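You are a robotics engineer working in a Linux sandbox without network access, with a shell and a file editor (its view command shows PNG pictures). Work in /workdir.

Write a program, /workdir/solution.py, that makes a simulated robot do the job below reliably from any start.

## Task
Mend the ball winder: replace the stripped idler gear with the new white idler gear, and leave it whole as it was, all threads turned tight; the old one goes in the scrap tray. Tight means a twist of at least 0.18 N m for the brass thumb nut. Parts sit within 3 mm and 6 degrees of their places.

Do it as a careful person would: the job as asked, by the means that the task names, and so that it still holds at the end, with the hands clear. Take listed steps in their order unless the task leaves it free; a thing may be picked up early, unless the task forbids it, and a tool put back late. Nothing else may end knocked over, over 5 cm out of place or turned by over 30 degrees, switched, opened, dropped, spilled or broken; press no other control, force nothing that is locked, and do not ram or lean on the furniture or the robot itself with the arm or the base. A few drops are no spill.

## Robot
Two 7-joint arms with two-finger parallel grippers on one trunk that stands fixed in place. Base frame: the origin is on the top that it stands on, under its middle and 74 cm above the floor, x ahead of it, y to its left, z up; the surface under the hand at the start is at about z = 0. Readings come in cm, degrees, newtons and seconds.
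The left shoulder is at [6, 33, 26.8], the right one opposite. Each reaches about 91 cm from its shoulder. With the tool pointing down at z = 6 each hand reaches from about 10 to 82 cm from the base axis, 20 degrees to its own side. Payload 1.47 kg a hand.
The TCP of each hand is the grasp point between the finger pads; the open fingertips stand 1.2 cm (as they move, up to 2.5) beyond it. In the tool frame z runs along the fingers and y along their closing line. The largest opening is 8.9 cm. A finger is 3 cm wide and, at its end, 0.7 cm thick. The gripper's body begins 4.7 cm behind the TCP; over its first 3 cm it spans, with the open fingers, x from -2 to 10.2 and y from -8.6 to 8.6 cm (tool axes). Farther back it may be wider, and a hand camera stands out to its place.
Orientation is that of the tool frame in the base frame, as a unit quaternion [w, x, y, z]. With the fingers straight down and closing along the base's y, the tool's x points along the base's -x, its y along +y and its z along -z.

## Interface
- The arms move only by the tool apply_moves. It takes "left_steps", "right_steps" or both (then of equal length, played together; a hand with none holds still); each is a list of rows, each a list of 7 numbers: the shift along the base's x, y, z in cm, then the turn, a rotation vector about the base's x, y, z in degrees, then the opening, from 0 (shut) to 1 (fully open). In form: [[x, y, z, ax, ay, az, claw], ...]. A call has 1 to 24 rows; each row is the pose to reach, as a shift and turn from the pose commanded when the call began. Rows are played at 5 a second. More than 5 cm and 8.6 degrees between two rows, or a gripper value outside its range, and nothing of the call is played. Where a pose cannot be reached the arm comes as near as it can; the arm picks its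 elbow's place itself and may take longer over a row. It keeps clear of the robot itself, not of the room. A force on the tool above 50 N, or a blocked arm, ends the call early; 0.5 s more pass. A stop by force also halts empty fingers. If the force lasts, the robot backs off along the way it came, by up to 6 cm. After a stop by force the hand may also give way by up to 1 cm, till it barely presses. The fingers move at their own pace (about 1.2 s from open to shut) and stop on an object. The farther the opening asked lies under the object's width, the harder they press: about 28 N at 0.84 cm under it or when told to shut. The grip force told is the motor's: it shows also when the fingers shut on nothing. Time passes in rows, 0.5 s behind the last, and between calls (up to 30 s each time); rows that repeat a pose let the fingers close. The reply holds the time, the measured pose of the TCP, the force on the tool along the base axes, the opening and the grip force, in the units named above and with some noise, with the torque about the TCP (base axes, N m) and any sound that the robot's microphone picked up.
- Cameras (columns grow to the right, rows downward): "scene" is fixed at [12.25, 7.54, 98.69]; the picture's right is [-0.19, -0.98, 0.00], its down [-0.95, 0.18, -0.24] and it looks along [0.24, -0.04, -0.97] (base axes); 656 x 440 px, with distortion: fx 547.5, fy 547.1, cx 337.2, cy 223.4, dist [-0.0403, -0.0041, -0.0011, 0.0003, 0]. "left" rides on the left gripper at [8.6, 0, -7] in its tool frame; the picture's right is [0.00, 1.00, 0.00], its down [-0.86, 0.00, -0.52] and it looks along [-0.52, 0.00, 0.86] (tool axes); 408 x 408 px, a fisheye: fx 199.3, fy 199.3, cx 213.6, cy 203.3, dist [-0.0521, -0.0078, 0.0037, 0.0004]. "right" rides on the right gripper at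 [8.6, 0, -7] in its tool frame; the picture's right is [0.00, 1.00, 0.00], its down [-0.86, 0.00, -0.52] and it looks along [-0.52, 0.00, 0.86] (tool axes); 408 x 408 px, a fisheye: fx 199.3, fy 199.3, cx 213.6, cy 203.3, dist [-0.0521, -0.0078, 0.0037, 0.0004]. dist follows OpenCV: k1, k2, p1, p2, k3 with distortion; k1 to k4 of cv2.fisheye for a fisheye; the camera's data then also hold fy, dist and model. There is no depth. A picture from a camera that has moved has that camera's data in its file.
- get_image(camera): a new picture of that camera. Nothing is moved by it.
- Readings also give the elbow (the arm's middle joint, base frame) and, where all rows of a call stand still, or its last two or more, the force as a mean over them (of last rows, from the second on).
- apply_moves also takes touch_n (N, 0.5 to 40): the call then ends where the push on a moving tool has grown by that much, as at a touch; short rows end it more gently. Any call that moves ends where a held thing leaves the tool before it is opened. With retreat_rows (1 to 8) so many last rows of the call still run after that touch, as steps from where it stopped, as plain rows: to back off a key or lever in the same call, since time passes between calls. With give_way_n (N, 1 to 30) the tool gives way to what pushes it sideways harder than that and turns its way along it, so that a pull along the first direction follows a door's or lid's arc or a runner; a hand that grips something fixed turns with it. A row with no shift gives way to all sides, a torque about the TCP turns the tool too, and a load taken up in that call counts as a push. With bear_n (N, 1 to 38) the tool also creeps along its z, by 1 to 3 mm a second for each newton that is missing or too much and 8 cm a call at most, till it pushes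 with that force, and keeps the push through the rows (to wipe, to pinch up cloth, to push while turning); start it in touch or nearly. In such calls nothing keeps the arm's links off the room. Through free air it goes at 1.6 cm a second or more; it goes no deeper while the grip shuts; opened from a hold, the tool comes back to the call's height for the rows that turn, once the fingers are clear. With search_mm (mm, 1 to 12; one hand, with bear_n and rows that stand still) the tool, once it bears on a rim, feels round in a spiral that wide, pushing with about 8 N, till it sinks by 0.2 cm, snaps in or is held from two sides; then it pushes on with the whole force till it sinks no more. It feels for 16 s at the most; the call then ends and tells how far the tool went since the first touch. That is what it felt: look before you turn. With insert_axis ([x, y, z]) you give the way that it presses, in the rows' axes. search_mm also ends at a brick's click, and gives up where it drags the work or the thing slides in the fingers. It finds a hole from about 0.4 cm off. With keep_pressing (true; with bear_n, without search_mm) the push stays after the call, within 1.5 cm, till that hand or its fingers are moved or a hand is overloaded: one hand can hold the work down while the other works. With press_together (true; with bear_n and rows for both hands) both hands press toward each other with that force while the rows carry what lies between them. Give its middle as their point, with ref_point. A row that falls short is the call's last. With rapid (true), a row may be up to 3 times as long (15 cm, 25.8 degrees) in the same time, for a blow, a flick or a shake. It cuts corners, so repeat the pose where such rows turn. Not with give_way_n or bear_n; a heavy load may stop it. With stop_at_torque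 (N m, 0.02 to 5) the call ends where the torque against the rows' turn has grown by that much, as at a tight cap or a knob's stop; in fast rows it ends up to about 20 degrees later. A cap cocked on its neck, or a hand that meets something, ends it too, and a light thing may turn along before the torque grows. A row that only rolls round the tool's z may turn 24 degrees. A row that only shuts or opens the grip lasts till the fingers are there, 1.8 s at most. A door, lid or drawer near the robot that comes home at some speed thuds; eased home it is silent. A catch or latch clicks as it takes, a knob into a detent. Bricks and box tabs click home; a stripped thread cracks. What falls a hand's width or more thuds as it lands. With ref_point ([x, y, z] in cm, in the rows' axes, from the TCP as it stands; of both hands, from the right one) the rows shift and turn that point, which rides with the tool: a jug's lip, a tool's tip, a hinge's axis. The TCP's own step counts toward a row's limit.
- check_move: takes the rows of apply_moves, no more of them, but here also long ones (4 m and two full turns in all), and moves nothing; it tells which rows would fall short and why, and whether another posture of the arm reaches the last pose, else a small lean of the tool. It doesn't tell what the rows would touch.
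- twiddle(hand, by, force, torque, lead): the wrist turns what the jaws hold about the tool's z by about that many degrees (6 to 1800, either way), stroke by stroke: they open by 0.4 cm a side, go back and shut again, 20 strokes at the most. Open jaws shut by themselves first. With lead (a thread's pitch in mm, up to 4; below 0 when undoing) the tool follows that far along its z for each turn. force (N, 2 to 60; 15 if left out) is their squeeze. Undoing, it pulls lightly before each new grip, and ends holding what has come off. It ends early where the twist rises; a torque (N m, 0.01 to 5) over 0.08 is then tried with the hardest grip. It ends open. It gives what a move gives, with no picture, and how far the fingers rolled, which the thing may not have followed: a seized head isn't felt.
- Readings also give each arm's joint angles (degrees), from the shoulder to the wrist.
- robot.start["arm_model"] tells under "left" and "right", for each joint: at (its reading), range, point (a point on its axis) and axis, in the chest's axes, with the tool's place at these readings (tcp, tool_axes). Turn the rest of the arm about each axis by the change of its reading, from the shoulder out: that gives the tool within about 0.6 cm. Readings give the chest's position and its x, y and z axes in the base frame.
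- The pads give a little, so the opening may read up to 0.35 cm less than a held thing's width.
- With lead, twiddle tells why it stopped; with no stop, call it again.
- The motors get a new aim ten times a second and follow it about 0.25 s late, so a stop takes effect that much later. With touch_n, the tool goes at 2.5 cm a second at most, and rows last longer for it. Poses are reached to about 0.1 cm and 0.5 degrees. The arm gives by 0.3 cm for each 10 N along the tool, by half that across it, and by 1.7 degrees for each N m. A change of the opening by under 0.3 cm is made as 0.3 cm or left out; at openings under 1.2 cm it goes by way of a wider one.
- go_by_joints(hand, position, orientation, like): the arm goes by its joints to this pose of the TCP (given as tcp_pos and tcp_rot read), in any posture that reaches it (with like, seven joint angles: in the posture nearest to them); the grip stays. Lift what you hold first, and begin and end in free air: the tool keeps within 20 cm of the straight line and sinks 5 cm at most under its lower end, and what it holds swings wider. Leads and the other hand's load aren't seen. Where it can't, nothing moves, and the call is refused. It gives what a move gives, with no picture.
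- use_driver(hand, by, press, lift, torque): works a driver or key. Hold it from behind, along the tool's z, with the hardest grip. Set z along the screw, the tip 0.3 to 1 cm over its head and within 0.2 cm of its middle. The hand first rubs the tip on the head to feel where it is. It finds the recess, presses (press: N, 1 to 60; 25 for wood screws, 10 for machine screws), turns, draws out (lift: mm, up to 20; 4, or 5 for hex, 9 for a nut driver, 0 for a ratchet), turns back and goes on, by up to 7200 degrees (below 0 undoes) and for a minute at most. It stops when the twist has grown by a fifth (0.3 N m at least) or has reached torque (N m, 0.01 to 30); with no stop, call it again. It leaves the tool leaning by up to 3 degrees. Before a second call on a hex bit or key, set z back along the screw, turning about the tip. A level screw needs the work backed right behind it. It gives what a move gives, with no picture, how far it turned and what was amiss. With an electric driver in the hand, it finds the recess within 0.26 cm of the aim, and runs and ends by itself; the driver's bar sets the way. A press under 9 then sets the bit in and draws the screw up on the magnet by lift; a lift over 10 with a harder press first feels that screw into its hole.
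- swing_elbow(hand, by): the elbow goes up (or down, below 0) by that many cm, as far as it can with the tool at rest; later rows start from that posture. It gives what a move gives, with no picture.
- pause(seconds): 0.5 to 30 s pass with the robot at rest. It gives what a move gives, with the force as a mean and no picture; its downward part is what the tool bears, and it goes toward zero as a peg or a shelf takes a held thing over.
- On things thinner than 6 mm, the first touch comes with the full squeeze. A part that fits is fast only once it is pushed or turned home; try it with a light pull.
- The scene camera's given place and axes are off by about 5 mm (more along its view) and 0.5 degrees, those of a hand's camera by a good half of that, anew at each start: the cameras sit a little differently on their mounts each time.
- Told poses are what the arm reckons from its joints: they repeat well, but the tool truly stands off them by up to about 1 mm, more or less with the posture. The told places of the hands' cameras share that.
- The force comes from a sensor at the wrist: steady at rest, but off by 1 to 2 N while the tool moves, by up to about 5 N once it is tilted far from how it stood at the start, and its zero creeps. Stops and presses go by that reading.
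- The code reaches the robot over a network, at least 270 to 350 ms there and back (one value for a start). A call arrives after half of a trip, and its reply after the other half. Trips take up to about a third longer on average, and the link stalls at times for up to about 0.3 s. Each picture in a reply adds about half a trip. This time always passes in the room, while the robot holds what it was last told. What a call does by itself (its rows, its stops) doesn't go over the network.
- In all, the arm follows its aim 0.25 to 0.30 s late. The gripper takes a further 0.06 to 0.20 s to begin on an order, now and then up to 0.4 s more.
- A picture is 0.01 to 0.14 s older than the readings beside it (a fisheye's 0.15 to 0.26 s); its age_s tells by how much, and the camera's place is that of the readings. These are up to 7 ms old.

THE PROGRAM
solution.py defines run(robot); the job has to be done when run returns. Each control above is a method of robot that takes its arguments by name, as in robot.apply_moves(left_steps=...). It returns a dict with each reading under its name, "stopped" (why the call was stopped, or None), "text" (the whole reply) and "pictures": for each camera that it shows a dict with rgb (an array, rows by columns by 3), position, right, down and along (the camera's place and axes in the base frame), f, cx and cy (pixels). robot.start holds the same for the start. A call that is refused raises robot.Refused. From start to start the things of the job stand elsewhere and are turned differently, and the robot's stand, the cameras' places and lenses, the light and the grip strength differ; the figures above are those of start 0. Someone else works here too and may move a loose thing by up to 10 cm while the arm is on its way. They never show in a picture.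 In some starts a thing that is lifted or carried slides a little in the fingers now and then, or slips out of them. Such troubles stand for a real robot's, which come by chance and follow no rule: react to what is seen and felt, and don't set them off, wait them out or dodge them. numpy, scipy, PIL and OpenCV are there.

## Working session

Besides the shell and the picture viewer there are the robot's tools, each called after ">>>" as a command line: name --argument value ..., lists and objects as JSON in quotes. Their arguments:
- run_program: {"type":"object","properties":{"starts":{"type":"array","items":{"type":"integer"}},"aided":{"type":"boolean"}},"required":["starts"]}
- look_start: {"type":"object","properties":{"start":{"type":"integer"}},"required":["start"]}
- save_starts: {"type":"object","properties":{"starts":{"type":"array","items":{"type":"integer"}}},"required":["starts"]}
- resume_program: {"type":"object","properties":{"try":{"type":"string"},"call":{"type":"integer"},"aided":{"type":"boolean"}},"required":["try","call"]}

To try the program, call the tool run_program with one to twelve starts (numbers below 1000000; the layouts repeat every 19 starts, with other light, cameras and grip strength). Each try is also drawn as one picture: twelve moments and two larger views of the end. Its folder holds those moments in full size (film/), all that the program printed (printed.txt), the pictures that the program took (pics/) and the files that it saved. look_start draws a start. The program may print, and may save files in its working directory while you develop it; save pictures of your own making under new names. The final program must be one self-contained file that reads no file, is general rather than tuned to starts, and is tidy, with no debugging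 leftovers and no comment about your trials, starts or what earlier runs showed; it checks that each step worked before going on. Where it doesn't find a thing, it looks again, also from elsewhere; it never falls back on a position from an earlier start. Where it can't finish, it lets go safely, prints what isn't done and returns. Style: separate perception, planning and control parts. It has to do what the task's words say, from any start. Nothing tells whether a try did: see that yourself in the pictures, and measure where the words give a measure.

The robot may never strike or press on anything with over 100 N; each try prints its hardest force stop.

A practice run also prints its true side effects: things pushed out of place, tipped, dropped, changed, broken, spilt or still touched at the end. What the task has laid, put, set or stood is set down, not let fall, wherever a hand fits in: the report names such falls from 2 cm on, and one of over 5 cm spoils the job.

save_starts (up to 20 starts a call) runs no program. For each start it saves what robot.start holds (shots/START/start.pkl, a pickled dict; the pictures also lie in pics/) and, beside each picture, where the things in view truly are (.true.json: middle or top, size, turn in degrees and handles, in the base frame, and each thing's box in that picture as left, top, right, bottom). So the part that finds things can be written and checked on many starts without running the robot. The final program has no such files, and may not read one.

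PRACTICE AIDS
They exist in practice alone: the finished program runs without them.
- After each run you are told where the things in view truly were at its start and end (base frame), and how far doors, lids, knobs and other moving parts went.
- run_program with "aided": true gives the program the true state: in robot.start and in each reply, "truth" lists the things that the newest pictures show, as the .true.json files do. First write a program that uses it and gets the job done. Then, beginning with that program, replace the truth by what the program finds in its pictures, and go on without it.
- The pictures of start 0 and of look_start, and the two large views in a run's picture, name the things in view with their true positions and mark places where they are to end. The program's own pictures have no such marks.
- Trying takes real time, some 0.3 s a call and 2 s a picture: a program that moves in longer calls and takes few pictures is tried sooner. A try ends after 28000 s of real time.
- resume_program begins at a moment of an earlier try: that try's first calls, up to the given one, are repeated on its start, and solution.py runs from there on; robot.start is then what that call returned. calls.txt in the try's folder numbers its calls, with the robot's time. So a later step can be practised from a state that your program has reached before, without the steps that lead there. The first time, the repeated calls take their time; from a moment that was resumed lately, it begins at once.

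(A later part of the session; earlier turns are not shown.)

```bash
cd /workdir && for s in 43 46 47 48 49; do echo "#### $s"; grep -E "^(==|!!|  )" runs/026_start$s/log.txt | grep -v settle | cut -c1-175 | head -90; done
```

```text
#### 43
== finding the winder
   find_winder winder -> True [35.  12.   0.9]  e=0.00/0 cpu=0.7
== measuring the winder
  > survey left []
   survey winder -> True [35.49 12.05  0.9 ]  e=0.80/2863 cpu=1.1
== finding the white gear
   search white gear -> True [44.83  8.78  0.9 ]  e=0.48/139 cpu=0.5
   search white gear -> True [45.28  9.08  0.9 ]  e=0.52/133 cpu=0.3
== finding the scrap tray
   search scrap tray -> True [ 43.81 -17.85   0.9 ]  e=0.43/168 cpu=1.4
   search scrap tray -> True [ 44.41 -17.93   0.9 ]  e=0.35/168 cpu=1.0
== taking off the cone
   follow_winder winder -> True [35.46 12.05  0.9 ]  e=0.90/834 cpu=0.3
   follow_winder winder -> True [35.46 12.02  0.9 ]  e=0.85/610 cpu=0.3
  > park left ['']
   pose_in_hand cone -> moved [-0.01 -0.03  0.03] [0. 0. 0.] [35.48 -5.9   3.88]  e=0.85/175 cpu=0.1
   confirm cone -> True [35.5  -5.99  0.9 ]  e=0.96/205 cpu=0.1
== taking off the crank
   follow_winder winder -> True [35.49 12.04  0.9 ]  e=0.74/1111 cpu=0.4
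   follow_winder winder -> True [35.53 12.03  0.9 ]  e=0.75/1046 cpu=0.4
  > park left ['']
   pose_in_hand crank -> moved [ 0.   -0.03  0.  ] [ 0.    0.   -0.92] [27.5  27.98  3.88]  e=0.70/111 cpu=0.1
   confirm crank -> True [27.43 28.02  0.9 ]  e=0.83/130 cpu=0.2
== taking off the nut by the crank
   follow_winder winder -> True [35.53 12.06  0.9 ]  e=0.80/854 cpu=0.3
   follow_winder winder -> True [35.51 12.05  0.9 ]  e=0.75/698 cpu=0.3
  > park left ['']
   pose_in_hand nut by the crank -> moved [-0.    0.    0.12] [0. 0. 0.] [35.44 28.04  4.03]  e=0.97/60 cpu=0.0
   confirm nut by the crank -> True [35.46 28.15  0.9 ]  e=0.95/75 cpu=0.0
== taking off the nut by the cone
   follow_winder winder -> True [35.39 12.12  0.9 ]  e=0.83/1011 cpu=0.3
   follow_winder winder -> True [35.4  12.09  0.9 ]  e=0.77/725 cpu=0.4
  > park left ['']
   pose_in_hand nut by the cone -> moved [-0.    0.01  0.22] [0. 0. 0.] [25.48  7.01  4.09]  e=0.95/54 cpu=0.0
   confirm nut by the cone -> True [25.51  7.22  0.9 ]  e=0.87/75 cpu=0.0
== taking off the cover
   follow_winder winder -> True [35.42 12.11  0.9 ]  e=0.74/1092 cpu=0.4
   follow_winder winder -> True [35.44 12.11  0.9 ]  e=0.67/965 cpu=0.4
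  > park left ['']
   pose_in_hand cover -> moved [-0.02  0.01  0.04] [0.17 0.   0.04] [46.3  26.16  3.92]  e=0.88/303 cpu=0.1
   confirm cover -> True [46.28 26.15  0.9 ]  e=0.82/370 cpu=0.2
== scrapping the stripped gear
   follow_winder winder -> True [35.48 12.07  0.9 ]  e=0.76/680 cpu=0.3
   follow_winder winder -> True [35.44 12.11  0.9 ]  e=0.72/496 cpu=0.3
   pose_in_hand stripped gear -> moved [-0.05 -0.    0.02] [0. 0. 0.] [ 44.36 -17.9    4.24]  e=0.71/106 cpu=0.1
   confirm scrap tray -> True [ 44.44 -17.9    0.9 ]  e=0.86/111 cpu=0.1
   confirm scrap tray -> True [ 44.42 -17.68   0.9 ]  e=0.81/115 cpu=0.2
   confirm stripped gear -> True [ 44.43 -17.87   1.3 ]  e=0.78/136 cpu=0.0
== fitting the white gear
   confirm white gear -> True [45.24  8.99  0.9 ]  e=0.79/136 cpu=0.0
   confirm white gear -> True [45.25  9.06  0.9 ]  e=0.68/128 cpu=0.0
   confirm white gear -> True [45.2   9.03  0.9 ]  e=0.72/105 cpu=0.0
   pose_in_hand white gear -> moved [ 0.02 -0.    0.06] [0. 0. 0.] [35.43 11.07  7.98]  e=0.73/102 cpu=0.1
   follow_winder winder -> True [35.49 12.1   0.9 ]  e=0.78/441 cpu=0.3
   pose_in_hand white gear -> moved [-0.02 -0.    0.02] [0. 0. 0.] [35.56 11.15  5.16]  e=0.73/102 cpu=0.1
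   follow_winder winder -> True [35.44 12.11  0.9 ]  e=0.77/406 cpu=0.3
   follow_winder winder -> True [35.49 12.1   0.9 ]  e=0.76/527 cpu=0.3
   sits_home white gear -> True [35.49 11.1   2.6 ]  e=0.76/121 cpu=0.0 dz=0.08
== fitting the cover
   confirm cover -> True [46.27 26.12  0.9 ]  e=0.99/370 cpu=0.2
   confirm cover -> True [46.3 26.2  0.9]  e=0.86/333 cpu=0.2
   confirm cover -> True [46.28 26.17  0.9 ]  e=0.85/306 cpu=0.2
   pose_in_hand cover -> moved [-0.01 -0.    0.04] [ 0.06  0.   -0.05] [35.47 12.05  6.93]  e=0.84/299 cpu=0.1
   follow_winder winder -> True [35.4  12.12  0.9 ]  e=0.68/701 cpu=0.3
   pose_in_hand cover -> moved [ 0.02 -0.01 -0.03] [-0.08 -0.   -0.02] [35.39 12.07  6.46]  e=0.87/303 cpu=0.1
   follow_winder winder -> True [35.47 12.11  0.9 ]  e=0.67/694 cpu=0.4
   follow_winder winder -> True [35.44 12.12  0.9 ]  e=0.67/737 cpu=0.3
   sits_home cover -> True [35.44 12.12  3.8 ]  e=0.88/345 cpu=0.0 dz=0.02
== fitting the nut by the crank
   confirm nut by the crank -> True [35.49 28.17  0.9 ]  e=0.89/75 cpu=0.0
   confirm nut by the crank -> True [35.49 28.17  0.9 ]  e=0.92/75 cpu=0.0
   confirm nut by the crank -> True [35.47 28.17  0.9 ]  e=0.86/64 cpu=0.0
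   pose_in_hand nut by the crank -> moved [-0.01  0.   -0.17] [0. 0. 0.] [35.31 22.3   7.3 ]  e=0.91/64 cpu=0.1
   follow_winder winder -> True [35.46 12.16  0.9 ]  e=0.82/382 cpu=0.3
   pose_in_hand nut by the crank -> moved [-0.    0.01  0.  ] [0. 0. 0.] [35.38 22.41  7.19]  e=0.94/65 cpu=0.1
   follow_winder winder -> True [35.42 12.16  0.9 ]  e=0.73/382 cpu=0.3
   follow_winder winder -> True [35.46 12.12  0.9 ]  e=0.75/1017 cpu=0.4
   sits_home nut by the crank -> True [35.36 22.32  5.4 ]  e=0.90/74 cpu=0.0 dz=-0.03
== fitting the nut by the cone
   confirm nut by the cone -> True [25.53  7.25  0.9 ]  e=0.85/75 cpu=0.0
   confirm nut by the cone -> True [25.49  7.21  0.9 ]  e=0.99/75 cpu=0.0
   confirm nut by the cone -> True [25.49  7.21  0.9 ]  e=0.96/54 cpu=0.0
   pose_in_hand nut by the cone -> moved [-0.03  0.01 -0.14] [0. 0. 0.] [35.56  1.9   7.52]  e=0.98/54 cpu=0.0
   follow_winder winder -> True [35.36 12.14  0.9 ]  e=0.75/758 cpu=0.3
   pose_in_hand nut by the cone -> moved [-0.04  0.01  0.04] [0. 0. 0.] [35.47  1.91  7.28]  e=0.97/54 cpu=0.0
   follow_winder winder -> True [35.38 12.12  0.9 ]  e=0.78/758 cpu=0.3
   follow_winder winder -> True [35.42 12.15  0.9 ]  e=0.74/364 cpu=0.3
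   sits_home nut by the cone -> True [35.56  1.96  5.4 ]  e=0.94/74 cpu=0.0 dz=0.04
== fitting the crank
   confirm crank -> True [27.46 28.03  0.9 ]  e=0.88/135 cpu=0.2
#### 46
== finding the winder
   find_winder winder -> True [35.6 12.   0.9]  e=0.00/0 cpu=0.6
== measuring the winder
  > survey left []
   survey winder -> True [35.53 11.92  0.9 ]  e=0.80/2887 cpu=1.0
== finding the white gear
   search white gear -> True [37.99 -8.    0.9 ]  e=0.59/139 cpu=0.5
   search white gear -> True [37.72 -8.06  0.9 ]  e=0.39/136 cpu=0.3
== finding the scrap tray
   search scrap tray -> True [ 44.59 -17.78   0.9 ]  e=0.46/168 cpu=1.3
   search scrap tray -> True [ 44.53 -18.07   0.9 ]  e=0.38/168 cpu=1.0
== taking off the cone
   follow_winder winder -> True [35.55 11.84  0.9 ]  e=0.90/822 cpu=0.4
   follow_winder winder -> True [35.52 11.87  0.9 ]  e=0.83/611 cpu=0.4
  > park left ['']
   pose_in_hand cone -> moved [ 0.04 -0.04  0.03] [0. 0. 0.] [25.57 -2.16  3.88]  e=0.80/176 cpu=0.1
   confirm cone -> True [25.56 -2.09  0.9 ]  e=0.95/205 cpu=0.1
== taking off the crank
   follow_winder winder -> True [35.56 11.9   0.9 ]  e=0.72/1115 cpu=0.4
   follow_winder winder -> True [35.55 11.9   0.9 ]  e=0.76/1051 cpu=0.4
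  > park left ['']
   pose_in_hand crank -> moved [-0.    0.01 -0.  ] [ 0.    0.   -0.31] [27.63 25.92  3.94]  e=0.78/115 cpu=0.1
   confirm crank -> True [27.65 25.95  0.9 ]  e=0.84/130 cpu=0.1
== taking off the nut by the crank
   follow_winder winder -> True [35.51 11.89  0.9 ]  e=0.78/856 cpu=0.3
   follow_winder winder -> True [35.5  11.89  0.9 ]  e=0.76/713 cpu=0.3
  > park left ['']
   pose_in_hand nut by the crank -> moved [ 0.06 -0.    0.01] [0. 0. 0.] [35.55 27.85  3.89]  e=0.91/54 cpu=0.1
   confirm nut by the crank -> True [35.56 27.91  0.9 ]  e=0.93/75 cpu=0.0
== taking off the nut by the cone
   follow_winder winder -> True [35.56 11.87  0.9 ]  e=0.81/1004 cpu=0.3
   follow_winder winder -> True [35.59 11.9   0.9 ]  e=0.76/729 cpu=0.4
  > park left ['']
   pose_in_hand nut by the cone -> moved [ 0.01 -0.01 -0.07] [0. 0. 0.] [43.49 -4.2   3.86]  e=0.94/54 cpu=0.0
   confirm nut by the cone -> True [43.59 -4.23  0.9 ]  e=0.91/75 cpu=0.0
== taking off the cover
   follow_winder winder -> True [35.53 11.86  0.9 ]  e=0.76/1091 cpu=0.4
   follow_winder winder -> True [35.55 11.83  0.9 ]  e=0.66/993 cpu=0.4
  > park left ['']
   pose_in_hand cover -> moved [0.05 0.01 0.05] [ 0.18 -0.    0.03] [46.52 11.77  3.99]  e=0.86/329 cpu=0.1
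   confirm cover -> True [46.6 11.8  0.9]  e=0.86/370 cpu=0.2
== scrapping the stripped gear
   follow_winder winder -> True [35.55 11.83  0.9 ]  e=0.81/679 cpu=0.3
   follow_winder winder -> True [35.54 11.83  0.9 ]  e=0.74/495 cpu=0.3
   pose_in_hand stripped gear -> moved [-0.02 -0.   -0.  ] [0. 0. 0.] [ 44.51 -18.09   4.37]  e=0.71/106 cpu=0.1
   confirm scrap tray -> True [ 44.5  -18.06   0.9 ]  e=0.76/114 cpu=0.1
   confirm scrap tray -> True [ 44.49 -17.84   0.9 ]  e=0.79/116 cpu=0.1
   confirm stripped gear -> True [ 44.55 -18.     1.3 ]  e=0.79/136 cpu=0.0
== fitting the white gear
   confirm white gear -> True [37.7  -8.09  0.9 ]  e=0.78/137 cpu=0.0
   confirm white gear -> True [37.72 -8.14  0.9 ]  e=0.80/129 cpu=0.1
   confirm white gear -> True [37.72 -8.13  0.9 ]  e=0.78/103 cpu=0.0
   pose_in_hand white gear -> moved [ 0.04 -0.01 -0.  ] [0. 0. 0.] [35.57 10.86  7.94]  e=0.72/102 cpu=0.1
   follow_winder winder -> True [35.57 11.79  0.9 ]  e=0.80/439 cpu=0.3
   pose_in_hand white gear -> moved [ 0.01 -0.    0.08] [0. 0. 0.] [35.65 10.75  5.2 ]  e=0.75/102 cpu=0.1
   follow_winder winder -> True [35.58 11.82  0.9 ]  e=0.80/416 cpu=0.3
   follow_winder winder -> True [35.56 11.81  0.9 ]  e=0.78/522 cpu=0.3
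   sits_home white gear -> True [35.56 10.81  2.6 ]  e=0.74/120 cpu=0.0 dz=0.08
== fitting the cover
   confirm cover -> True [46.58 11.78  0.9 ]  e=0.99/370 cpu=0.2
   search nut by the cone -> False [43.59 -4.23  0.9 ]  e=0.07/74 cpu=0.0
   confirm cover -> True [46.6 11.8  0.9]  e=0.84/357 cpu=0.2
   confirm cover -> True [46.59 11.79  0.9 ]  e=0.82/330 cpu=0.2
   pose_in_hand cover -> moved [ 0.03  0.02 -0.01] [-0.11  0.    0.16] [35.66 11.9   6.9 ]  e=0.79/328 cpu=0.1
   follow_winder winder -> True [35.58 11.84  0.9 ]  e=0.62/701 cpu=0.3
   pose_in_hand cover -> moved [-0.04 -0.02 -0.02] [ 0.18 -0.   -0.08] [35.56 11.82  6.53]  e=0.81/331 cpu=0.1
   follow_winder winder -> True [35.52 11.89  0.9 ]  e=0.70/695 cpu=0.3
   follow_winder winder -> True [35.51 11.83  0.9 ]  e=0.70/735 cpu=0.3
   sits_home cover -> True [35.51 11.83  3.8 ]  e=0.83/340 cpu=0.0 dz=-0.02
== fitting the nut by the crank
  > find_fallen left ['nut by the cone', '']
   patches nut by the cone -> [array([44.79, -9.03,  2.4 ])] [43.59 -4.23  0.9 ]  e=0.83/340 cpu=1.4
   locate nut by the cone -> True [44.78 -9.23  0.9 ]  e=0.89/223 cpu=9.6
   confirm nut by the crank -> True [35.59 27.83  0.9 ]  e=0.89/75 cpu=0.0
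   confirm nut by the crank -> True [35.57 27.88  0.9 ]  e=0.95/75 cpu=0.0
   confirm nut by the crank -> True [35.62 27.86  0.9 ]  e=0.93/54 cpu=0.0
   pose_in_hand nut by the crank -> moved [-0.01 -0.01  0.17] [0. 0. 0.] [35.53 22.03  7.71]  e=0.95/54 cpu=0.0
   follow_winder winder -> True [35.43 11.91  0.9 ]  e=0.71/317 cpu=0.2
   pose_in_hand nut by the crank -> moved [ 0.02  0.   -0.05] [0. 0. 0.] [35.49 22.12  7.17]  e=0.95/54 cpu=0.0
   follow_winder winder -> True [35.4 11.9  0.9]  e=0.77/370 cpu=0.3
   follow_winder winder -> True [35.44 11.84  0.9 ]  e=0.73/862 cpu=0.3
   sits_home nut by the crank -> True [35.47 22.04  5.4 ]  e=0.93/75 cpu=0.0 dz=0.02
== fitting the nut by the cone
   confirm nut by the cone -> True [44.82 -9.28  0.9 ]  e=0.91/74 cpu=0.0
   confirm nut by the cone -> True [44.79 -9.33  0.9 ]  e=1.00/74 cpu=0.0
   confirm nut by the cone -> True [44.79 -9.3   0.9 ]  e=0.98/54 cpu=0.0
   pose_in_hand nut by the cone -> moved [ 0.03 -0.02  0.15] [0. 0. 0.] [35.47  1.68  7.73]  e=0.99/54 cpu=0.0
   follow_winder winder -> True [35.48 11.86  0.9 ]  e=0.74/789 cpu=0.3
   pose_in_hand nut by the cone -> moved [ 0.01 -0.01 -0.02] [0. 0. 0.] [35.48  1.63  7.15]  e=0.98/54 cpu=0.0
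   follow_winder winder -> True [35.52 11.89  0.9 ]  e=0.79/722 cpu=0.3
#### 47
== finding the winder
   find_winder winder -> True [ 30.2 -33.    0.9]  e=0.00/0 cpu=0.6
== measuring the winder
  > survey right []
   survey winder -> True [ 30.44 -32.9    0.9 ]  e=0.88/2869 cpu=1.0
== finding the white gear
   search white gear -> True [ 34.59 -49.79   0.9 ]  e=0.54/137 cpu=0.5
   search white gear -> True [ 34.66 -49.35   0.9 ]  e=0.40/132 cpu=0.3
== finding the scrap tray
   search scrap tray -> True [ 32.6  -61.56   0.9 ]  e=0.58/168 cpu=1.3
   search scrap tray -> True [ 32.38 -61.02   0.9 ]  e=0.42/168 cpu=1.0
== taking off the cone
   follow_winder winder -> True [ 30.44 -32.89   0.9 ]  e=0.91/852 cpu=0.4
   follow_winder winder -> True [ 30.44 -32.87   0.9 ]  e=0.86/861 cpu=0.4
  > park right ['']
   pose_in_hand cone -> moved [0.03 0.02 0.02] [0. 0. 0.] [ 21.42 -47.83   3.96]  e=0.86/167 cpu=0.1
   confirm cone -> True [ 21.45 -47.95   0.9 ]  e=0.85/205 cpu=0.1
== taking off the crank
   follow_winder winder -> True [ 30.45 -32.88   0.9 ]  e=0.71/1114 cpu=0.4
   follow_winder winder -> True [ 30.48 -32.86   0.9 ]  e=0.75/1062 cpu=0.4
  > park right ['']
   pose_in_hand crank -> moved [-0.01 -0.02 -0.04] [-0.   -0.    0.56] [ 22.44 -17.89   3.86]  e=0.74/114 cpu=0.1
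   confirm crank -> True [ 22.56 -17.89   0.9 ]  e=0.79/136 cpu=0.2
== taking off the nut by the crank
   follow_winder winder -> True [ 30.42 -32.85   0.9 ]  e=0.87/1018 cpu=0.3
   follow_winder winder -> True [ 30.45 -32.88   0.9 ]  e=0.77/805 cpu=0.3
  > park right ['']
   pose_in_hand nut by the crank -> moved [-0.02  0.   -0.25] [0. 0. 0.] [ 30.45 -16.88   3.65]  e=0.81/54 cpu=0.1
   confirm nut by the crank -> True [ 30.46 -16.61   0.9 ]  e=0.83/75 cpu=0.0
== taking off the nut by the cone
   follow_winder winder -> True [ 30.41 -32.8    0.9 ]  e=0.80/825 cpu=0.3
   follow_winder winder -> True [ 30.42 -32.82   0.9 ]  e=0.76/663 cpu=0.3
  > park right ['']
   pose_in_hand nut by the cone -> moved [-0.03 -0.    0.  ] [0. 0. 0.] [ 41.36 -48.73   3.89]  e=0.51/54 cpu=0.0
   confirm nut by the cone -> True [ 41.41 -48.75   0.9 ]  e=0.89/75 cpu=0.0
== taking off the cover
   follow_winder winder -> True [ 30.39 -32.76   0.9 ]  e=0.79/1078 cpu=0.3
   follow_winder winder -> True [ 30.42 -32.74   0.9 ]  e=0.66/1005 cpu=0.4
  > park right ['']
   pose_in_hand cover -> moved [-0.02 -0.    0.04] [-0.44 -0.   -0.05] [ 42.42 -32.76   3.91]  e=0.86/340 cpu=0.1
   confirm cover -> True [ 42.46 -32.76   0.9 ]  e=0.75/370 cpu=0.2
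== scrapping the stripped gear
   follow_winder winder -> True [ 30.41 -32.75   0.9 ]  e=0.81/703 cpu=0.3
   follow_winder winder -> True [ 30.41 -32.74   0.9 ]  e=0.69/622 cpu=0.3
   pose_in_hand stripped gear -> moved [-0.02  0.02  0.08] [0. 0. 0.] [ 32.39 -60.95   4.36]  e=0.61/104 cpu=0.1
   confirm scrap tray -> True [ 32.36 -61.05   0.9 ]  e=0.83/120 cpu=0.1
   confirm scrap tray -> True [ 32.37 -61.08   0.9 ]  e=0.85/134 cpu=0.2
   confirm stripped gear -> True [ 32.24 -61.11   1.3 ]  e=0.85/135 cpu=0.0
< truncated lines 232-237 >
...er -> True [ 30.42 -32.75   0.9 ]  e=0.80/473 cpu=0.3
   pose_in_hand white gear -> moved [0.01 0.01 0.01] [0. 0. 0.] [ 30.42 -33.76   5.12]  e=0.75/101 cpu=0.0
   follow_winder winder -> True [ 30.43 -32.75   0.9 ]  e=0.78/477 cpu=0.3
   follow_winder winder -> True [ 30.41 -32.74   0.9 ]  e=0.77/558 cpu=0.2
   sits_home white gear -> True [ 30.41 -33.74   2.6 ]  e=0.83/124 cpu=0.0 dz=0.06
== fitting the cover
   confirm cover -> True [ 42.42 -32.72   0.9 ]  e=0.99/370 cpu=0.2
   confirm cover -> True [ 42.46 -32.78   0.9 ]  e=0.82/370 cpu=0.2
   confirm cover -> True [ 42.44 -32.76   0.9 ]  e=0.83/342 cpu=0.2
   pose_in_hand cover -> moved [0.01 0.   0.03] [-0.21 -0.   -0.12] [ 30.4  -32.79   6.87]  e=0.81/344 cpu=0.1
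   follow_winder winder -> True [ 30.41 -32.75   0.9 ]  e=0.71/685 cpu=0.3
   pose_in_hand cover -> moved [-0.03  0.01 -0.01] [-0.11 -0.   -0.06] [ 30.33 -32.72   6.46]  e=0.81/344 cpu=0.1
   follow_winder winder -> True [ 30.4  -32.75   0.9 ]  e=0.69/683 cpu=0.3
   follow_winder winder -> True [ 30.39 -32.77   0.9 ]  e=0.74/725 cpu=0.3
   sits_home cover -> True [ 30.39 -32.77   3.8 ]  e=0.77/343 cpu=0.0 dz=0.06
== fitting the nut by the crank
   confirm nut by the crank -> True [ 30.43 -16.62   0.9 ]  e=0.90/75 cpu=0.0
   confirm nut by the crank -> True [ 30.43 -16.6    0.9 ]  e=0.95/75 cpu=0.0
   confirm nut by the crank -> True [ 30.41 -16.57   0.9 ]  e=0.94/54 cpu=0.0
   pose_in_hand nut by the crank -> moved [0.04 0.07 0.05] [0. 0. 0.] [ 30.4  -22.53   7.6 ]  e=0.90/54 cpu=0.0
   follow_winder winder -> True [ 30.36 -32.79   0.9 ]  e=0.73/952 cpu=0.3
   pose_in_hand nut by the crank -> moved [ 0.01  0.02 -0.06] [0. 0. 0.] [ 30.41 -22.63   7.18]  e=0.92/61 cpu=0.1
   follow_winder winder -> True [ 30.35 -32.77   0.9 ]  e=0.81/1010 cpu=0.3
   follow_winder winder -> True [ 30.35 -32.81   0.9 ]  e=0.75/1042 cpu=0.4
   sits_home nut by the crank -> True [ 30.32 -22.61   5.4 ]  e=0.92/74 cpu=0.0 dz=-0.04
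== fitting the nut by the cone
   confirm nut by the cone -> True [ 41.45 -48.73   0.9 ]  e=0.87/75 cpu=0.0
   confirm nut by the cone -> True [ 41.4  -48.74   0.9 ]  e=0.97/75 cpu=0.0
   confirm nut by the cone -> True [ 41.46 -48.78   0.9 ]  e=0.99/56 cpu=0.0
   pose_in_hand nut by the cone -> moved [ 0.02  0.02 -0.02] [0. 0. 0.] [ 30.37 -42.95   7.55]  e=0.98/54 cpu=0.0
   follow_winder winder -> True [ 30.34 -32.75   0.9 ]  e=0.78/788 cpu=0.3
   pose_in_hand nut by the cone -> moved [-0.01 -0.    0.02] [0. 0. 0.] [ 30.43 -43.03   7.2 ]  e=0.85/54 cpu=0.0
   follow_winder winder -> True [ 30.3  -32.75   0.9 ]  e=0.77/838 cpu=0.3
   follow_winder winder -> True [ 30.29 -32.79   0.9 ]  e=0.79/709 cpu=0.3
   sits_home nut by the cone -> True [ 30.26 -42.99   5.4 ]  e=0.96/74 cpu=0.0 dz=-0.01
== fitting the crank
   confirm crank -> True [ 22.55 -17.94   0.9 ]  e=0.77/135 cpu=0.2
#### 48
== finding the winder
   find_winder winder -> True [ 30.2 -33.    0.9]  e=0.00/0 cpu=0.7
== measuring the winder
  > survey right []
   survey winder -> True [ 30.62 -33.1    0.9 ]  e=0.89/2871 cpu=1.2
== finding the white gear
   search white gear -> True [ 38.43 -51.17   0.9 ]  e=0.64/139 cpu=0.5
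   search white gear -> True [ 38.44 -50.78   0.9 ]  e=0.20/138 cpu=0.3
== finding the scrap tray
   search scrap tray -> True [ 39.55 -63.39   0.9 ]  e=0.41/168 cpu=1.4
   search scrap tray -> True [ 39.65 -63.07   0.9 ]  e=0.45/168 cpu=1.0
== taking off the cone
   follow_winder winder -> True [ 30.65 -33.08   0.9 ]  e=0.88/851 cpu=0.4
   follow_winder winder -> True [ 30.61 -33.06   0.9 ]  e=0.85/864 cpu=0.4
  > park right ['']
   pose_in_hand cone -> moved [ 0.01  0.02 -0.03] [0. 0. 0.] [ 21.65 -48.05   3.81]  e=0.83/177 cpu=0.1
   confirm cone -> True [ 21.63 -48.03   0.9 ]  e=0.88/205 cpu=0.1
== taking off the crank
   follow_winder winder -> True [ 30.65 -33.12   0.9 ]  e=0.73/1125 cpu=0.4
   follow_winder winder -> True [ 30.68 -33.1    0.9 ]  e=0.81/1068 cpu=0.4
  > park right ['']
   pose_in_hand crank -> moved [-0.01  0.02 -0.03] [ 0.   -0.    0.44] [ 22.68 -18.1    3.89]  e=0.76/114 cpu=0.1
   confirm crank -> True [ 22.66 -18.11   0.9 ]  e=0.79/131 cpu=0.1
== taking off the nut by the crank
   follow_winder winder -> True [ 30.63 -33.03   0.9 ]  e=0.90/1005 cpu=0.4
   follow_winder winder -> True [ 30.61 -32.99   0.9 ]  e=0.80/721 cpu=0.4
  > park right ['']
   pose_in_hand nut by the crank -> moved [0.02 0.   0.05] [0. 0. 0.] [ 30.6  -17.04   3.98]  e=0.92/57 cpu=0.0
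   confirm nut by the crank -> True [ 30.57 -16.98   0.9 ]  e=0.91/75 cpu=0.0
== taking off the nut by the cone
   follow_winder winder -> True [ 30.63 -33.05   0.9 ]  e=0.81/837 cpu=0.3
   follow_winder winder -> True [ 30.6  -33.05   0.9 ]  e=0.74/667 cpu=0.3
  > park right ['']
   pose_in_hand nut by the cone -> moved [0.03 0.   0.04] [0. 0. 0.] [ 37.56 -16.97   3.94]  e=0.93/54 cpu=0.0
   confirm nut by the cone -> True [ 37.57 -17.09   0.9 ]  e=0.88/75 cpu=0.0
== taking off the cover
   follow_winder winder -> True [ 30.65 -33.06   0.9 ]  e=0.81/1078 cpu=0.3
   follow_winder winder -> True [ 30.63 -33.01   0.9 ]  e=0.71/997 cpu=0.4
  > park right ['']
   pose_in_hand cover -> moved [ 0.05 -0.07 -0.01] [-0.45 -0.   -0.14] [ 41.56 -33.02   3.88]  e=0.89/340 cpu=0.1
   confirm cover -> True [ 41.58 -33.01   0.9 ]  e=0.86/370 cpu=0.2
== scrapping the stripped gear
   follow_winder winder -> True [ 31.24 -33.05   0.9 ]  e=0.82/714 cpu=0.4
   follow_winder winder -> True [ 31.25 -33.01   0.9 ]  e=0.73/624 cpu=0.3
   pose_in_hand stripped gear -> moved [-0.    0.   -0.08] [0. 0. 0.] [ 39.6  -63.     4.25]  e=0.74/105 cpu=0.1
   confirm scrap tray -> True [ 39.64 -63.28   0.9 ]  e=0.88/110 cpu=0.1
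   confirm scrap tray -> True [ 39.66 -63.32   0.9 ]  e=0.84/120 cpu=0.1
   confirm stripped gear -> True [ 39.59 -63.27   1.3 ]  e=0.87/135 cpu=0.0
== fitting the white gear
   confirm white gear -> True [ 38.48 -50.74   0.9 ]  e=0.82/136 cpu=0.0
   confirm white gear -> True [ 38.43 -50.63   0.9 ]  e=0.76/128 cpu=0.0
   confirm white gear -> True [ 38.48 -50.7    0.9 ]  e=0.76/107 cpu=0.0
   pose_in_hand white gear -> moved [0.03 0.01 0.04] [0. 0. 0.] [ 31.22 -34.     7.95]  e=0.73/106 cpu=0.1
   follow_winder winder -> True [ 31.26 -33.06   0.9 ]  e=0.79/474 cpu=0.3
   pose_in_hand white gear -> moved [-0.    0.01 -0.02] [0. 0. 0.] [ 31.3  -34.1    5.13]  e=0.72/106 cpu=0.1
   follow_winder winder -> True [ 31.24 -33.02   0.9 ]  e=0.79/482 cpu=0.3
   follow_winder winder -> True [ 31.26 -33.04   0.9 ]  e=0.79/559 cpu=0.2
   sits_home white gear -> True [ 31.26 -34.04   2.6 ]  e=0.73/126 cpu=0.0 dz=0.01
== fitting the cover
   confirm cover -> True [ 41.65 -33.03   0.9 ]  e=0.98/370 cpu=0.2
   confirm cover -> True [ 41.6  -33.01   0.9 ]  e=0.82/370 cpu=0.2
   confirm cover -> True [ 41.65 -32.98   0.9 ]  e=0.82/342 cpu=0.2
   pose_in_hand cover -> moved [0.07 0.01 0.06] [-0.32 -0.   -0.23] [ 31.31 -33.08   6.87]  e=0.77/352 cpu=0.1
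   follow_winder winder -> True [ 31.21 -33.03   0.9 ]  e=0.67/688 cpu=0.4
   pose_in_hand cover -> moved [ 0.02  0.04 -0.  ] [-0.04 -0.    0.02] [ 31.2  -33.03   6.53]  e=0.87/356 cpu=0.1
   follow_winder winder -> True [ 31.21 -33.01   0.9 ]  e=0.74/684 cpu=0.3
   follow_winder winder -> True [ 31.21 -33.04   0.9 ]  e=0.77/724 cpu=0.3
   sits_home cover -> True [ 31.21 -33.04   3.8 ]  e=0.77/340 cpu=0.0 dz=0.02
== fitting the nut by the crank
   confirm nut by the crank -> True [ 30.6 -17.    0.9]  e=0.89/75 cpu=0.0
   confirm nut by the crank -> True [ 30.56 -16.94   0.9 ]  e=0.97/75 cpu=0.0
   confirm nut by the crank -> True [ 30.6  -16.98   0.9 ]  e=0.96/64 cpu=0.0
   pose_in_hand nut by the crank -> moved [-0.05 -0.1  -0.03] [0. 0. 0.] [ 31.14 -22.93   7.6 ]  e=0.85/66 cpu=0.0
   follow_winder winder -> True [ 31.12 -33.     0.9 ]  e=0.78/967 cpu=0.4
   pose_in_hand nut by the crank -> moved [-0.02 -0.05 -0.04] [0. 0. 0.] [ 31.16 -22.87   7.15]  e=0.94/63 cpu=0.0
   follow_winder winder -> True [ 31.11 -32.98   0.9 ]  e=0.84/1019 cpu=0.3
   follow_winder winder -> True [ 31.22 -33.03   0.9 ]  e=0.79/921 cpu=0.3
   sits_home nut by the crank -> True [ 31.24 -22.83   5.4 ]  e=0.96/75 cpu=0.0 dz=-0.02
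== fitting the nut by the cone
   confirm nut by the cone -> True [ 37.57 -17.08   0.9 ]  e=0.91/75 cpu=0.0
   confirm nut by the cone -> True [ 37.58 -17.06   0.9 ]  e=0.97/75 cpu=0.0
   confirm nut by the cone -> True [ 37.66 -17.02   0.9 ]  e=0.95/54 cpu=0.0
   pose_in_hand nut by the cone -> moved [-0.05 -0.02  0.05] [0. 0. 0.] [ 31.17 -43.24   7.63]  e=0.97/51 cpu=0.1
   follow_winder winder -> True [ 31.16 -33.04   0.9 ]  e=0.80/810 cpu=0.3
   pose_in_hand nut by the cone -> moved [-0.03 -0.02  0.  ] [0. 0. 0.] [ 31.14 -43.24   7.22]  e=0.87/51 cpu=0.0
   follow_winder winder -> True [ 31.14 -33.04   0.9 ]  e=0.79/847 cpu=0.3
   follow_winder winder -> True [ 31.17 -33.07   0.9 ]  e=0.81/708 cpu=0.3
   sits_home nut by the cone -> True [ 31.11 -43.27   5.4 ]  e=0.93/74 cpu=0.0 dz=-0.10
== fitting the crank
   confirm crank -> True [ 22.65 -18.14   0.9 ]  e=0.78/136 cpu=0.2
#### 49
== finding the winder
   find_winder winder -> True [35.6 12.   0.9]  e=0.00/0 cpu=0.7
== measuring the winder
  > survey left []
   survey winder -> True [35.64 12.02  0.9 ]  e=0.81/2870 cpu=1.0
== finding the white gear
   search white gear -> True [41.58 -6.41  0.9 ]  e=0.47/139 cpu=0.5
   search white gear -> True [41.48 -6.23  0.9 ]  e=0.37/138 cpu=0.3
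== finding the scrap tray
   search scrap tray -> True [ 44.65 -17.96   0.9 ]  e=0.40/168 cpu=1.5
   search scrap tray -> True [ 44.7  -17.97   0.9 ]  e=0.44/168 cpu=1.0
== taking off the cone
   follow_winder winder -> True [35.68 12.02  0.9 ]  e=0.94/809 cpu=0.4
   follow_winder winder -> True [35.66 12.04  0.9 ]  e=0.83/570 cpu=0.4
  > park left ['']
   pose_in_hand cone -> moved [-0.01 -0.06 -0.  ] [0. 0. 0.] [46.55  8.94  3.81]  e=0.79/177 cpu=0.1
   confirm cone -> True [46.71  9.04  0.9 ]  e=0.96/205 cpu=0.1
== taking off the crank
   follow_winder winder -> True [35.64 12.05  0.9 ]  e=0.75/1111 cpu=0.4
   follow_winder winder -> True [35.6  12.01  0.9 ]  e=0.78/1055 cpu=0.4
  > park left ['']
   pose_in_hand crank -> moved [-0.01  0.02  0.03] [-0.   -0.   -0.38] [26.62 17.03  3.99]  e=0.68/108 cpu=0.1
   confirm crank -> True [26.68 16.95  0.9 ]  e=0.82/130 cpu=0.1
== taking off the nut by the crank
   follow_winder winder -> True [35.6 12.   0.9]  e=0.82/844 cpu=0.3
   follow_winder winder -> True [35.58 12.03  0.9 ]  e=0.76/681 cpu=0.3
  > park left ['']
   pose_in_hand nut by the crank -> moved [0.04 0.01 0.09] [0. 0. 0.] [35.62 28.04  3.97]  e=0.96/65 cpu=0.0
   confirm nut by the crank -> True [35.59 28.    0.9 ]  e=0.88/75 cpu=0.0
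== taking off the nut by the cone
   follow_winder winder -> True [35.7  12.01  0.9 ]  e=0.82/996 cpu=0.3
   follow_winder winder -> True [35.71 12.04  0.9 ]  e=0.79/838 cpu=0.4
  > park left ['']
   pose_in_hand nut by the cone -> moved [-0.01 -0.02 -0.09] [0. 0. 0.] [33.71 -3.88  3.75]  e=0.99/54 cpu=0.0
   confirm nut by the cone -> True [33.72 -4.11  0.9 ]  e=0.92/75 cpu=0.0
== taking off the cover
   follow_winder winder -> True [35.67 12.03  0.9 ]  e=0.76/1087 cpu=0.4
   follow_winder winder -> True [35.64 12.03  0.9 ]  e=0.72/999 cpu=0.4
  > park left ['']
   pose_in_hand cover -> moved [ 0.07 -0.03  0.03] [ 0.22 -0.   -0.09] [25.73 -3.01  3.86]  e=0.91/346 cpu=0.1
   confirm cover -> True [25.71 -2.98  0.9 ]  e=0.86/370 cpu=0.2
== scrapping the stripped gear
   follow_winder winder -> True [35.67 12.01  0.9 ]  e=0.80/679 cpu=0.3
   follow_winder winder -> True [35.66 12.02  0.9 ]  e=0.75/527 cpu=0.3
   pose_in_hand stripped gear -> moved [ 0.06 -0.    0.1 ] [0. 0. 0.] [ 44.62 -17.98   4.42]  e=0.73/105 cpu=0.1
   confirm scrap tray -> True [ 44.68 -17.69   0.9 ]  e=0.80/110 cpu=0.1
   confirm scrap tray -> True [ 44.66 -17.96   0.9 ]  e=0.76/120 cpu=0.1
   confirm stripped gear -> True [ 44.65 -17.67   1.3 ]  e=0.76/136 cpu=0.0
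== fitting the white gear
   confirm white gear -> True [41.5  -6.28  0.9 ]  e=0.87/136 cpu=0.0
   confirm white gear -> False [41.5  -6.28  0.9 ]  e=0.24/119 cpu=0.0
   confirm white gear -> False [41.5  -6.28  0.9 ]  e=0.10/136 cpu=0.0
   search white gear -> True [50.18 -5.97  0.9 ]  e=0.55/135 cpu=0.3
!! SETBACK there is no room for the fingers at the white gear
== fitting the white gear
  > reach_aslant left ['white gear']
  > park left ['']
   pose_in_hand white gear -> moved [ 0.02  0.01 -0.11] [0. 0. 0.] [41.72 -6.07  3.83]  e=0.83/106 cpu=0.1
  > find_fallen left ['white gear', '']
   patches white gear -> [array([41.7 , -5.96,  1.2 ]), array([36.9 , 13.24,  5.4 ])] [41.7  -5.96  0.91]  e=0.77/202 cpu=1.5
   locate white gear -> True [41.76 -6.08  0.9 ]  e=0.81/411 cpu=10.0
   confirm white gear -> True [41.77 -6.08  0.9 ]  e=0.86/136 cpu=0.0
   confirm white gear -> True [41.77 -6.06  0.9 ]  e=0.73/128 cpu=0.0
   confirm white gear -> True [41.79 -6.05  0.9 ]  e=0.79/102 cpu=0.0
   pose_in_hand white gear -> moved [ 0.04 -0.   -0.04] [0. 0. 0.] [35.69 11.1   7.91]  e=0.80/103 cpu=0.0
   follow_winder winder -> True [35.69 12.    0.9 ]  e=0.78/434 cpu=0.3
   pose_in_hand white gear -> moved [-0.03 -0.    0.06] [0. 0. 0.] [35.65 11.06  5.13]  e=0.79/102 cpu=0.1
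   follow_winder winder -> True [35.67 11.99  0.9 ]  e=0.78/414 cpu=0.2
   follow_winder winder -> True [35.68 12.01  0.9 ]  e=0.78/529 cpu=0.2
   sits_home white gear -> True [35.67 11.01  2.6 ]  e=0.80/117 cpu=0.0 dz=0.09
== fitting the cover
   confirm cover -> True [25.75 -3.03  0.9 ]  e=1.03/370 cpu=0.2
   confirm cover -> True [25.71 -2.97  0.9 ]  e=0.93/370 cpu=0.2
   confirm cover -> True [25.78 -2.98  0.9 ]  e=0.93/340 cpu=0.2
   pose_in_hand cover -> moved [-0.01 -0.02  0.04] [ 0.14 -0.    0.1 ] [35.67 11.96  7.  ]  e=0.90/340 cpu=0.1
   follow_winder winder -> True [35.64 12.05  0.9 ]  e=0.73/698 cpu=0.3
   pose_in_hand cover -> moved [ 0.02  0.   -0.05] [ 0.15  0.   -0.01] [35.67 12.03  6.49]  e=0.87/340 cpu=0.1
   follow_winder winder -> True [35.63 12.01  0.9 ]  e=0.65/694 cpu=0.3
   follow_winder winder -> True [35.66 12.03  0.9 ]  e=0.74/735 cpu=0.3
   sits_home cover -> True [35.66 12.03  3.8 ]  e=0.81/345 cpu=0.0 dz=0.10
== fitting the nut by the crank
   confirm nut by the crank -> True [35.62 27.98  0.9 ]  e=0.90/74 cpu=0.0
   confirm nut by the crank -> True [35.6  28.03  0.9 ]  e=0.87/74 cpu=0.0
   confirm nut by the crank -> True [35.68 28.05  0.9 ]  e=0.91/64 cpu=0.0
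   pose_in_hand nut by the crank -> moved [ 0.02 -0.    0.07] [0. 0. 0.] [35.7  22.21  7.69]  e=0.95/57 cpu=0.0
   follow_winder winder -> True [35.55 12.09  0.9 ]  e=0.82/341 cpu=0.2
   pose_in_hand nut by the crank -> moved [0.03 0.01 0.06] [0. 0. 0.] [35.53 22.31  7.25]  e=0.99/57 cpu=0.0
   follow_winder winder -> True [35.54 12.07  0.9 ]  e=0.75/391 cpu=0.3
   follow_winder winder -> True [35.53 12.04  0.9 ]  e=0.76/911 cpu=0.3
   sits_home nut by the crank -> True [35.48 22.24  5.4 ]  e=0.95/74 cpu=0.0 dz=-0.11
```

```bash
cd /workdir && for s in 43 46 48; do echo "#### $s"; grep -E "^(==|!!|  )" runs/026_start$s/log.txt | grep -v settle | cut -c1-150 | awk '/== fitting the crank/{p=1} p' | head -70; done; ls runs/026_start46
```

```text
#### 43
== fitting the crank
   confirm crank -> True [27.46 28.03  0.9 ]  e=0.88/135 cpu=0.2
   confirm crank -> True [27.47 28.04  0.9 ]  e=0.75/126 cpu=0.1
   confirm crank -> True [27.4  28.15  0.9 ]  e=0.66/108 cpu=0.1
   pose_in_hand crank -> moved [-0.01 -0.01 -0.06] [-0.    0.    1.05] [35.4  16.34  7.85]  e=0.71/112 cpu=0.1
   follow_winder winder -> True [35.46 12.15  0.9 ]  e=0.76/1022 cpu=0.4
   pose_in_hand crank -> moved [-0.   -0.03 -0.  ] [ 0.   -0.    0.75] [35.37 16.34  7.48]  e=0.75/113 cpu=0.1
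   follow_winder winder -> True [35.47 12.14  0.9 ]  e=0.81/1007 cpu=0.4
   follow_winder winder -> True [35.5  12.13  0.9 ]  e=0.76/983 cpu=0.4
   sits_home crank -> True [35.45 16.33  5.7 ]  e=0.78/136 cpu=0.0 dz=0.00
== fitting the cone
   confirm cone -> False [35.5  -5.99  0.9 ]  e=0.20/205 cpu=0.1
   search cone -> False [35.5  -5.99  0.9 ]  e=0.28/205 cpu=0.3
!! SETBACK the cone is not where it stood
== fitting the cone
  > find_fallen left ['cone', '']
   patches cone -> [array([31.9 , -7.19,  3.  ]), array([28.3 , -8.39,  4.8 ]), array([54.7 ,  1.21,  7.8 ]), array([30.7 ,  2.41,  0.  ])] [35.5  -5.
   locate cone -> True [25.59 -9.45  4.13]  e=0.71/646 cpu=11.3
  > reach_aslant left ['cone']
  > park left ['']
   pose_in_hand cone -> moved [-0.01  0.02 -0.01] [0. 0. 0.] [ 27.86 -14.     6.88]  e=0.62/169 cpu=0.1
  > find_fallen left ['cone', '']
   patches cone -> [array([24.82, -7.37,  3.  ]), array([ 12.82, -27.17,   7.8 ]), array([  9.22, -29.57,   0.  ]), array([ 10.42, -33.17,   0.  ])] [
   locate cone -> True [ 27.71 -13.73   4.09]  e=0.74/628 cpu=10.7
  > reach_aslant left ['cone']
  > park left ['']
   pose_in_hand cone -> moved [-0.06  0.   -0.16] [0. 0. 0.] [ 26.71 -12.99   3.67]  e=0.74/179 cpu=0.1
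  > find_fallen left ['cone', '']
   patches cone -> [array([ 26.8 , -12.98,   8.4 ]), array([ 12.4 , -26.78,   7.8 ]), array([  8.8 , -29.18,   0.  ]), array([ 11.2 , -32.78,   2.4 ])
   locate cone -> True [ 26.84 -12.86   0.9 ]  e=0.88/613 cpu=11.3
   confirm cone -> True [ 26.84 -12.88   0.9 ]  e=0.92/205 cpu=0.0
   confirm cone -> True [ 26.87 -12.91   0.9 ]  e=0.91/202 cpu=0.0
   confirm cone -> True [ 26.82 -12.91   0.9 ]  e=0.91/163 cpu=0.0
   pose_in_hand cone -> moved [-0.02 -0.01 -0.02] [0. 0. 0.] [35.57  7.99  7.86]  e=0.89/165 cpu=0.1
   follow_winder winder -> True [35.48 12.12  0.9 ]  e=0.80/312 cpu=0.3
   pose_in_hand cone -> moved [0.03 0.01 0.03] [0. 0. 0.] [35.5   7.82  7.56]  e=0.84/165 cpu=0.1
   follow_winder winder -> True [35.53 12.15  0.9 ]  e=0.76/294 cpu=0.3
   follow_winder winder -> True [35.4  12.15  0.9 ]  e=0.91/609 cpu=0.3
   sits_home cone -> True [35.46  7.95  5.7 ]  e=0.90/204 cpu=0.0 dz=0.02
== checking the scrap tray
   confirm scrap tray -> True [ 44.45 -17.94   0.9 ]  e=0.83/168 cpu=0.2
   confirm stripped gear -> True [ 44.46 -17.87   1.3 ]  e=0.87/136 cpu=0.0
== clearing the hands
== clearing the hands
#### 46
== fitting the crank
   confirm crank -> True [27.64 25.93  0.9 ]  e=0.90/135 cpu=0.2
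   confirm crank -> True [27.62 25.97  0.9 ]  e=0.76/130 cpu=0.2
   confirm crank -> True [27.6  25.91  0.9 ]  e=0.67/115 cpu=0.1
   pose_in_hand crank -> moved [-0.01  0.01 -0.01] [-0.  -0.  -0.5] [35.59 15.95  7.98]  e=0.77/114 cpu=0.1
   follow_winder winder -> True [35.42 11.86  0.9 ]  e=0.79/1018 cpu=0.3
   pose_in_hand crank -> moved [-0.01  0.01 -0.09] [ 0.  -0.  -0.3] [35.36 16.04  7.43]  e=0.79/114 cpu=0.1
   follow_winder winder -> True [35.46 11.82  0.9 ]  e=0.79/1015 cpu=0.3
   follow_winder winder -> True [35.47 11.85  0.9 ]  e=0.73/982 cpu=0.3
   sits_home crank -> True [35.48 16.05  5.7 ]  e=0.84/135 cpu=0.0 dz=-0.02
== fitting the cone
   confirm cone -> True [25.58 -2.08  0.9 ]  e=0.93/205 cpu=0.0
   confirm cone -> True [25.54 -2.09  0.9 ]  e=0.86/203 cpu=0.0
   confirm cone -> True [25.57 -2.1   0.9 ]  e=0.82/165 cpu=0.1
   pose_in_hand cone -> moved [ 0.01  0.   -0.01] [0. 0. 0.] [35.45  7.66  7.91]  e=0.83/166 cpu=0.1
   follow_winder winder -> True [35.5  11.79  0.9 ]  e=0.76/328 cpu=0.3
   pose_in_hand cone -> moved [-0.1   0.01 -0.04] [0. 0. 0.] [35.51  7.64  7.48]  e=0.87/169 cpu=0.1
   follow_winder winder -> True [35.43 11.79  0.9 ]  e=0.73/314 cpu=0.3
   follow_winder winder -> True [35.45 11.82  0.9 ]  e=0.91/603 cpu=0.3
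   sits_home cone -> True [35.44  7.62  5.7 ]  e=0.92/204 cpu=0.0 dz=0.03
== checking the scrap tray
   confirm scrap tray -> True [ 44.5 -18.1   0.9]  e=0.75/168 cpu=0.2
   confirm stripped gear -> True [ 44.56 -17.98   1.3 ]  e=0.82/136 cpu=0.0
== clearing the hands
== clearing the hands
#### 48
== fitting the crank
   confirm crank -> True [ 22.65 -18.14   0.9 ]  e=0.78/136 cpu=0.2
   confirm crank -> True [ 22.69 -18.07   0.9 ]  e=0.82/136 cpu=0.1
   confirm crank -> True [ 22.66 -18.1    0.9 ]  e=0.73/114 cpu=0.1
!! SETBACK the crank slipped out of the fingers
== fitting the crank
  > find_fallen right ['crank', '']
   patches crank -> [array([ 25.47, -18.63,   3.  ]), array([4.47, 1.17, 7.2 ])] [ 23.07 -18.63   0.9 ]  e=0.73/114 cpu=1.4
   locate crank -> True [ 25.84 -18.41   0.9 ]  e=0.84/387 cpu=10.9
  > reach_aslant right ['crank']
!! SETBACK the fingers do not get round the crank
== fitting the crank
  > find_fallen right ['crank', '']
   patches crank -> [array([ 25.24, -18.41,   2.4 ])] [ 25.84 -18.41   0.9 ]  e=0.84/387 cpu=1.5
   locate crank -> True [ 25.81 -18.39   0.9 ]  e=0.84/386 cpu=10.6
  > reach_aslant right ['crank']
  > park right ['']
   pose_in_hand crank -> moved [ 0.02 -0.04 -0.3 ] [-0.   0.   2.4] [ 23.27 -17.     3.6 ]  e=0.52/127 cpu=0.1
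  > find_fallen right ['crank', '']
   patches crank -> [array([ 23.27, -17.02,   3.  ]), array([2.27, 3.38, 6.  ])] [ 23.27 -17.02   0.91]  e=0.52/127 cpu=1.6
   locate crank -> True [ 23.56 -17.14   0.9 ]  e=0.85/393 cpu=12.0
   confirm crank -> True [ 23.59 -17.18   0.9 ]  e=0.77/136 cpu=0.1
   confirm crank -> True [ 23.58 -17.21   0.9 ]  e=0.75/130 cpu=0.1
   confirm crank -> True [ 23.58 -17.22   0.9 ]  e=0.72/114 cpu=0.1
   pose_in_hand crank -> moved [-0.01 -0.04  0.02] [ 0.   -0.    0.95] [ 31.23 -28.97   8.  ]  e=0.71/120 cpu=0.1
   follow_winder winder -> True [ 31.2  -33.07   0.9 ]  e=0.84/1049 cpu=0.4
   pose_in_hand crank -> moved [-0.02  0.01 -0.02] [-0.    0.   -0.69] [ 31.17 -28.87   7.47]  e=0.76/115 cpu=0.1
   follow_winder winder -> True [ 31.22 -33.07   0.9 ]  e=0.83/1026 cpu=0.4
   follow_winder winder -> True [ 31.21 -33.08   0.9 ]  e=0.78/1000 cpu=0.3
   sits_home crank -> True [ 31.23 -28.88   5.7 ]  e=0.79/136 cpu=0.0 dz=-0.01
== fitting the cone
   confirm cone -> True [ 21.63 -48.05   0.9 ]  e=0.90/205 cpu=0.1
   confirm cone -> True [ 21.63 -47.97   0.9 ]  e=0.89/202 cpu=0.0
   confirm cone -> True [ 21.68 -48.     0.9 ]  e=0.87/176 cpu=0.0
   pose_in_hand cone -> moved [-0.01  0.01 -0.08] [0. 0. 0.] [ 31.25 -37.32   7.79]  e=0.87/176 cpu=0.1
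   follow_winder winder -> True [ 31.17 -33.06   0.9 ]  e=0.85/687 cpu=0.4
   pose_in_hand cone -> moved [-0.01 -0.03  0.03] [0. 0. 0.] [ 31.18 -37.27   7.52]  e=0.89/178 cpu=0.1
   follow_winder winder -> True [ 31.13 -33.11   0.9 ]  e=0.86/665 cpu=0.3
   follow_winder winder -> True [ 31.13 -33.13   0.9 ]  e=0.89/640 cpu=0.3
   sits_home cone -> True [ 31.11 -37.33   5.7 ]  e=0.94/205 cpu=0.0 dz=-0.07
== checking the scrap tray
   confirm scrap tray -> True [ 39.69 -63.09   0.9 ]  e=0.90/168 cpu=0.2
   confirm stripped gear -> True [ 39.63 -63.28   1.3 ]  e=0.83/137 cpu=0.0
== clearing the hands
== clearing the hands
calls.txt
film
film.png
log.txt
p0005.pkl
p0007.pkl
p0009.pkl
p0011.pkl
p0013.pkl
p0015.pkl
p0018.pkl
p0025.pkl
p0032.pkl
p0036.pkl
p0039.pkl
p0046.pkl
p0053.pkl
p0056.pkl
p0059.pkl
p0115.pkl
p0122.pkl
p0125.pkl
p0128.pkl
p0184.pkl
p0191.pkl
p0194.pkl
p0197.pkl
p0204.pkl
p0211.pkl
p0213.pkl
p0216.pkl
p0223.pkl
p0230.pkl
p0232.pkl
p0235.pkl
p0238.pkl
p0242.pkl
p0245.pkl
p0253.pkl
p0255.pkl
p0258.pkl
p0261.pkl
p0265.pkl
p0268.pkl
p0276.pkl
p0279.pkl
p0281.pkl
p0283.pkl
p0285.pkl
p0289.pkl
p0291.pkl
p0293.pkl
p0296.pkl
p0299.pkl
p0305.pkl
p0308.pkl
p0351.pkl
p0353.pkl
p0356.pkl
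p0359.pkl
p0364.pkl
p0367.pkl
p0410.pkl
p0412.pkl
p0415.pkl
p0418.pkl
p0422.pkl
p0425.pkl
p0434.pkl
p0438.pkl
p0441.pkl
p0444.pkl
p0448.pkl
p0451.pkl
p0460.pkl
p0462.pkl
pics
printed.txt
solution.py
```

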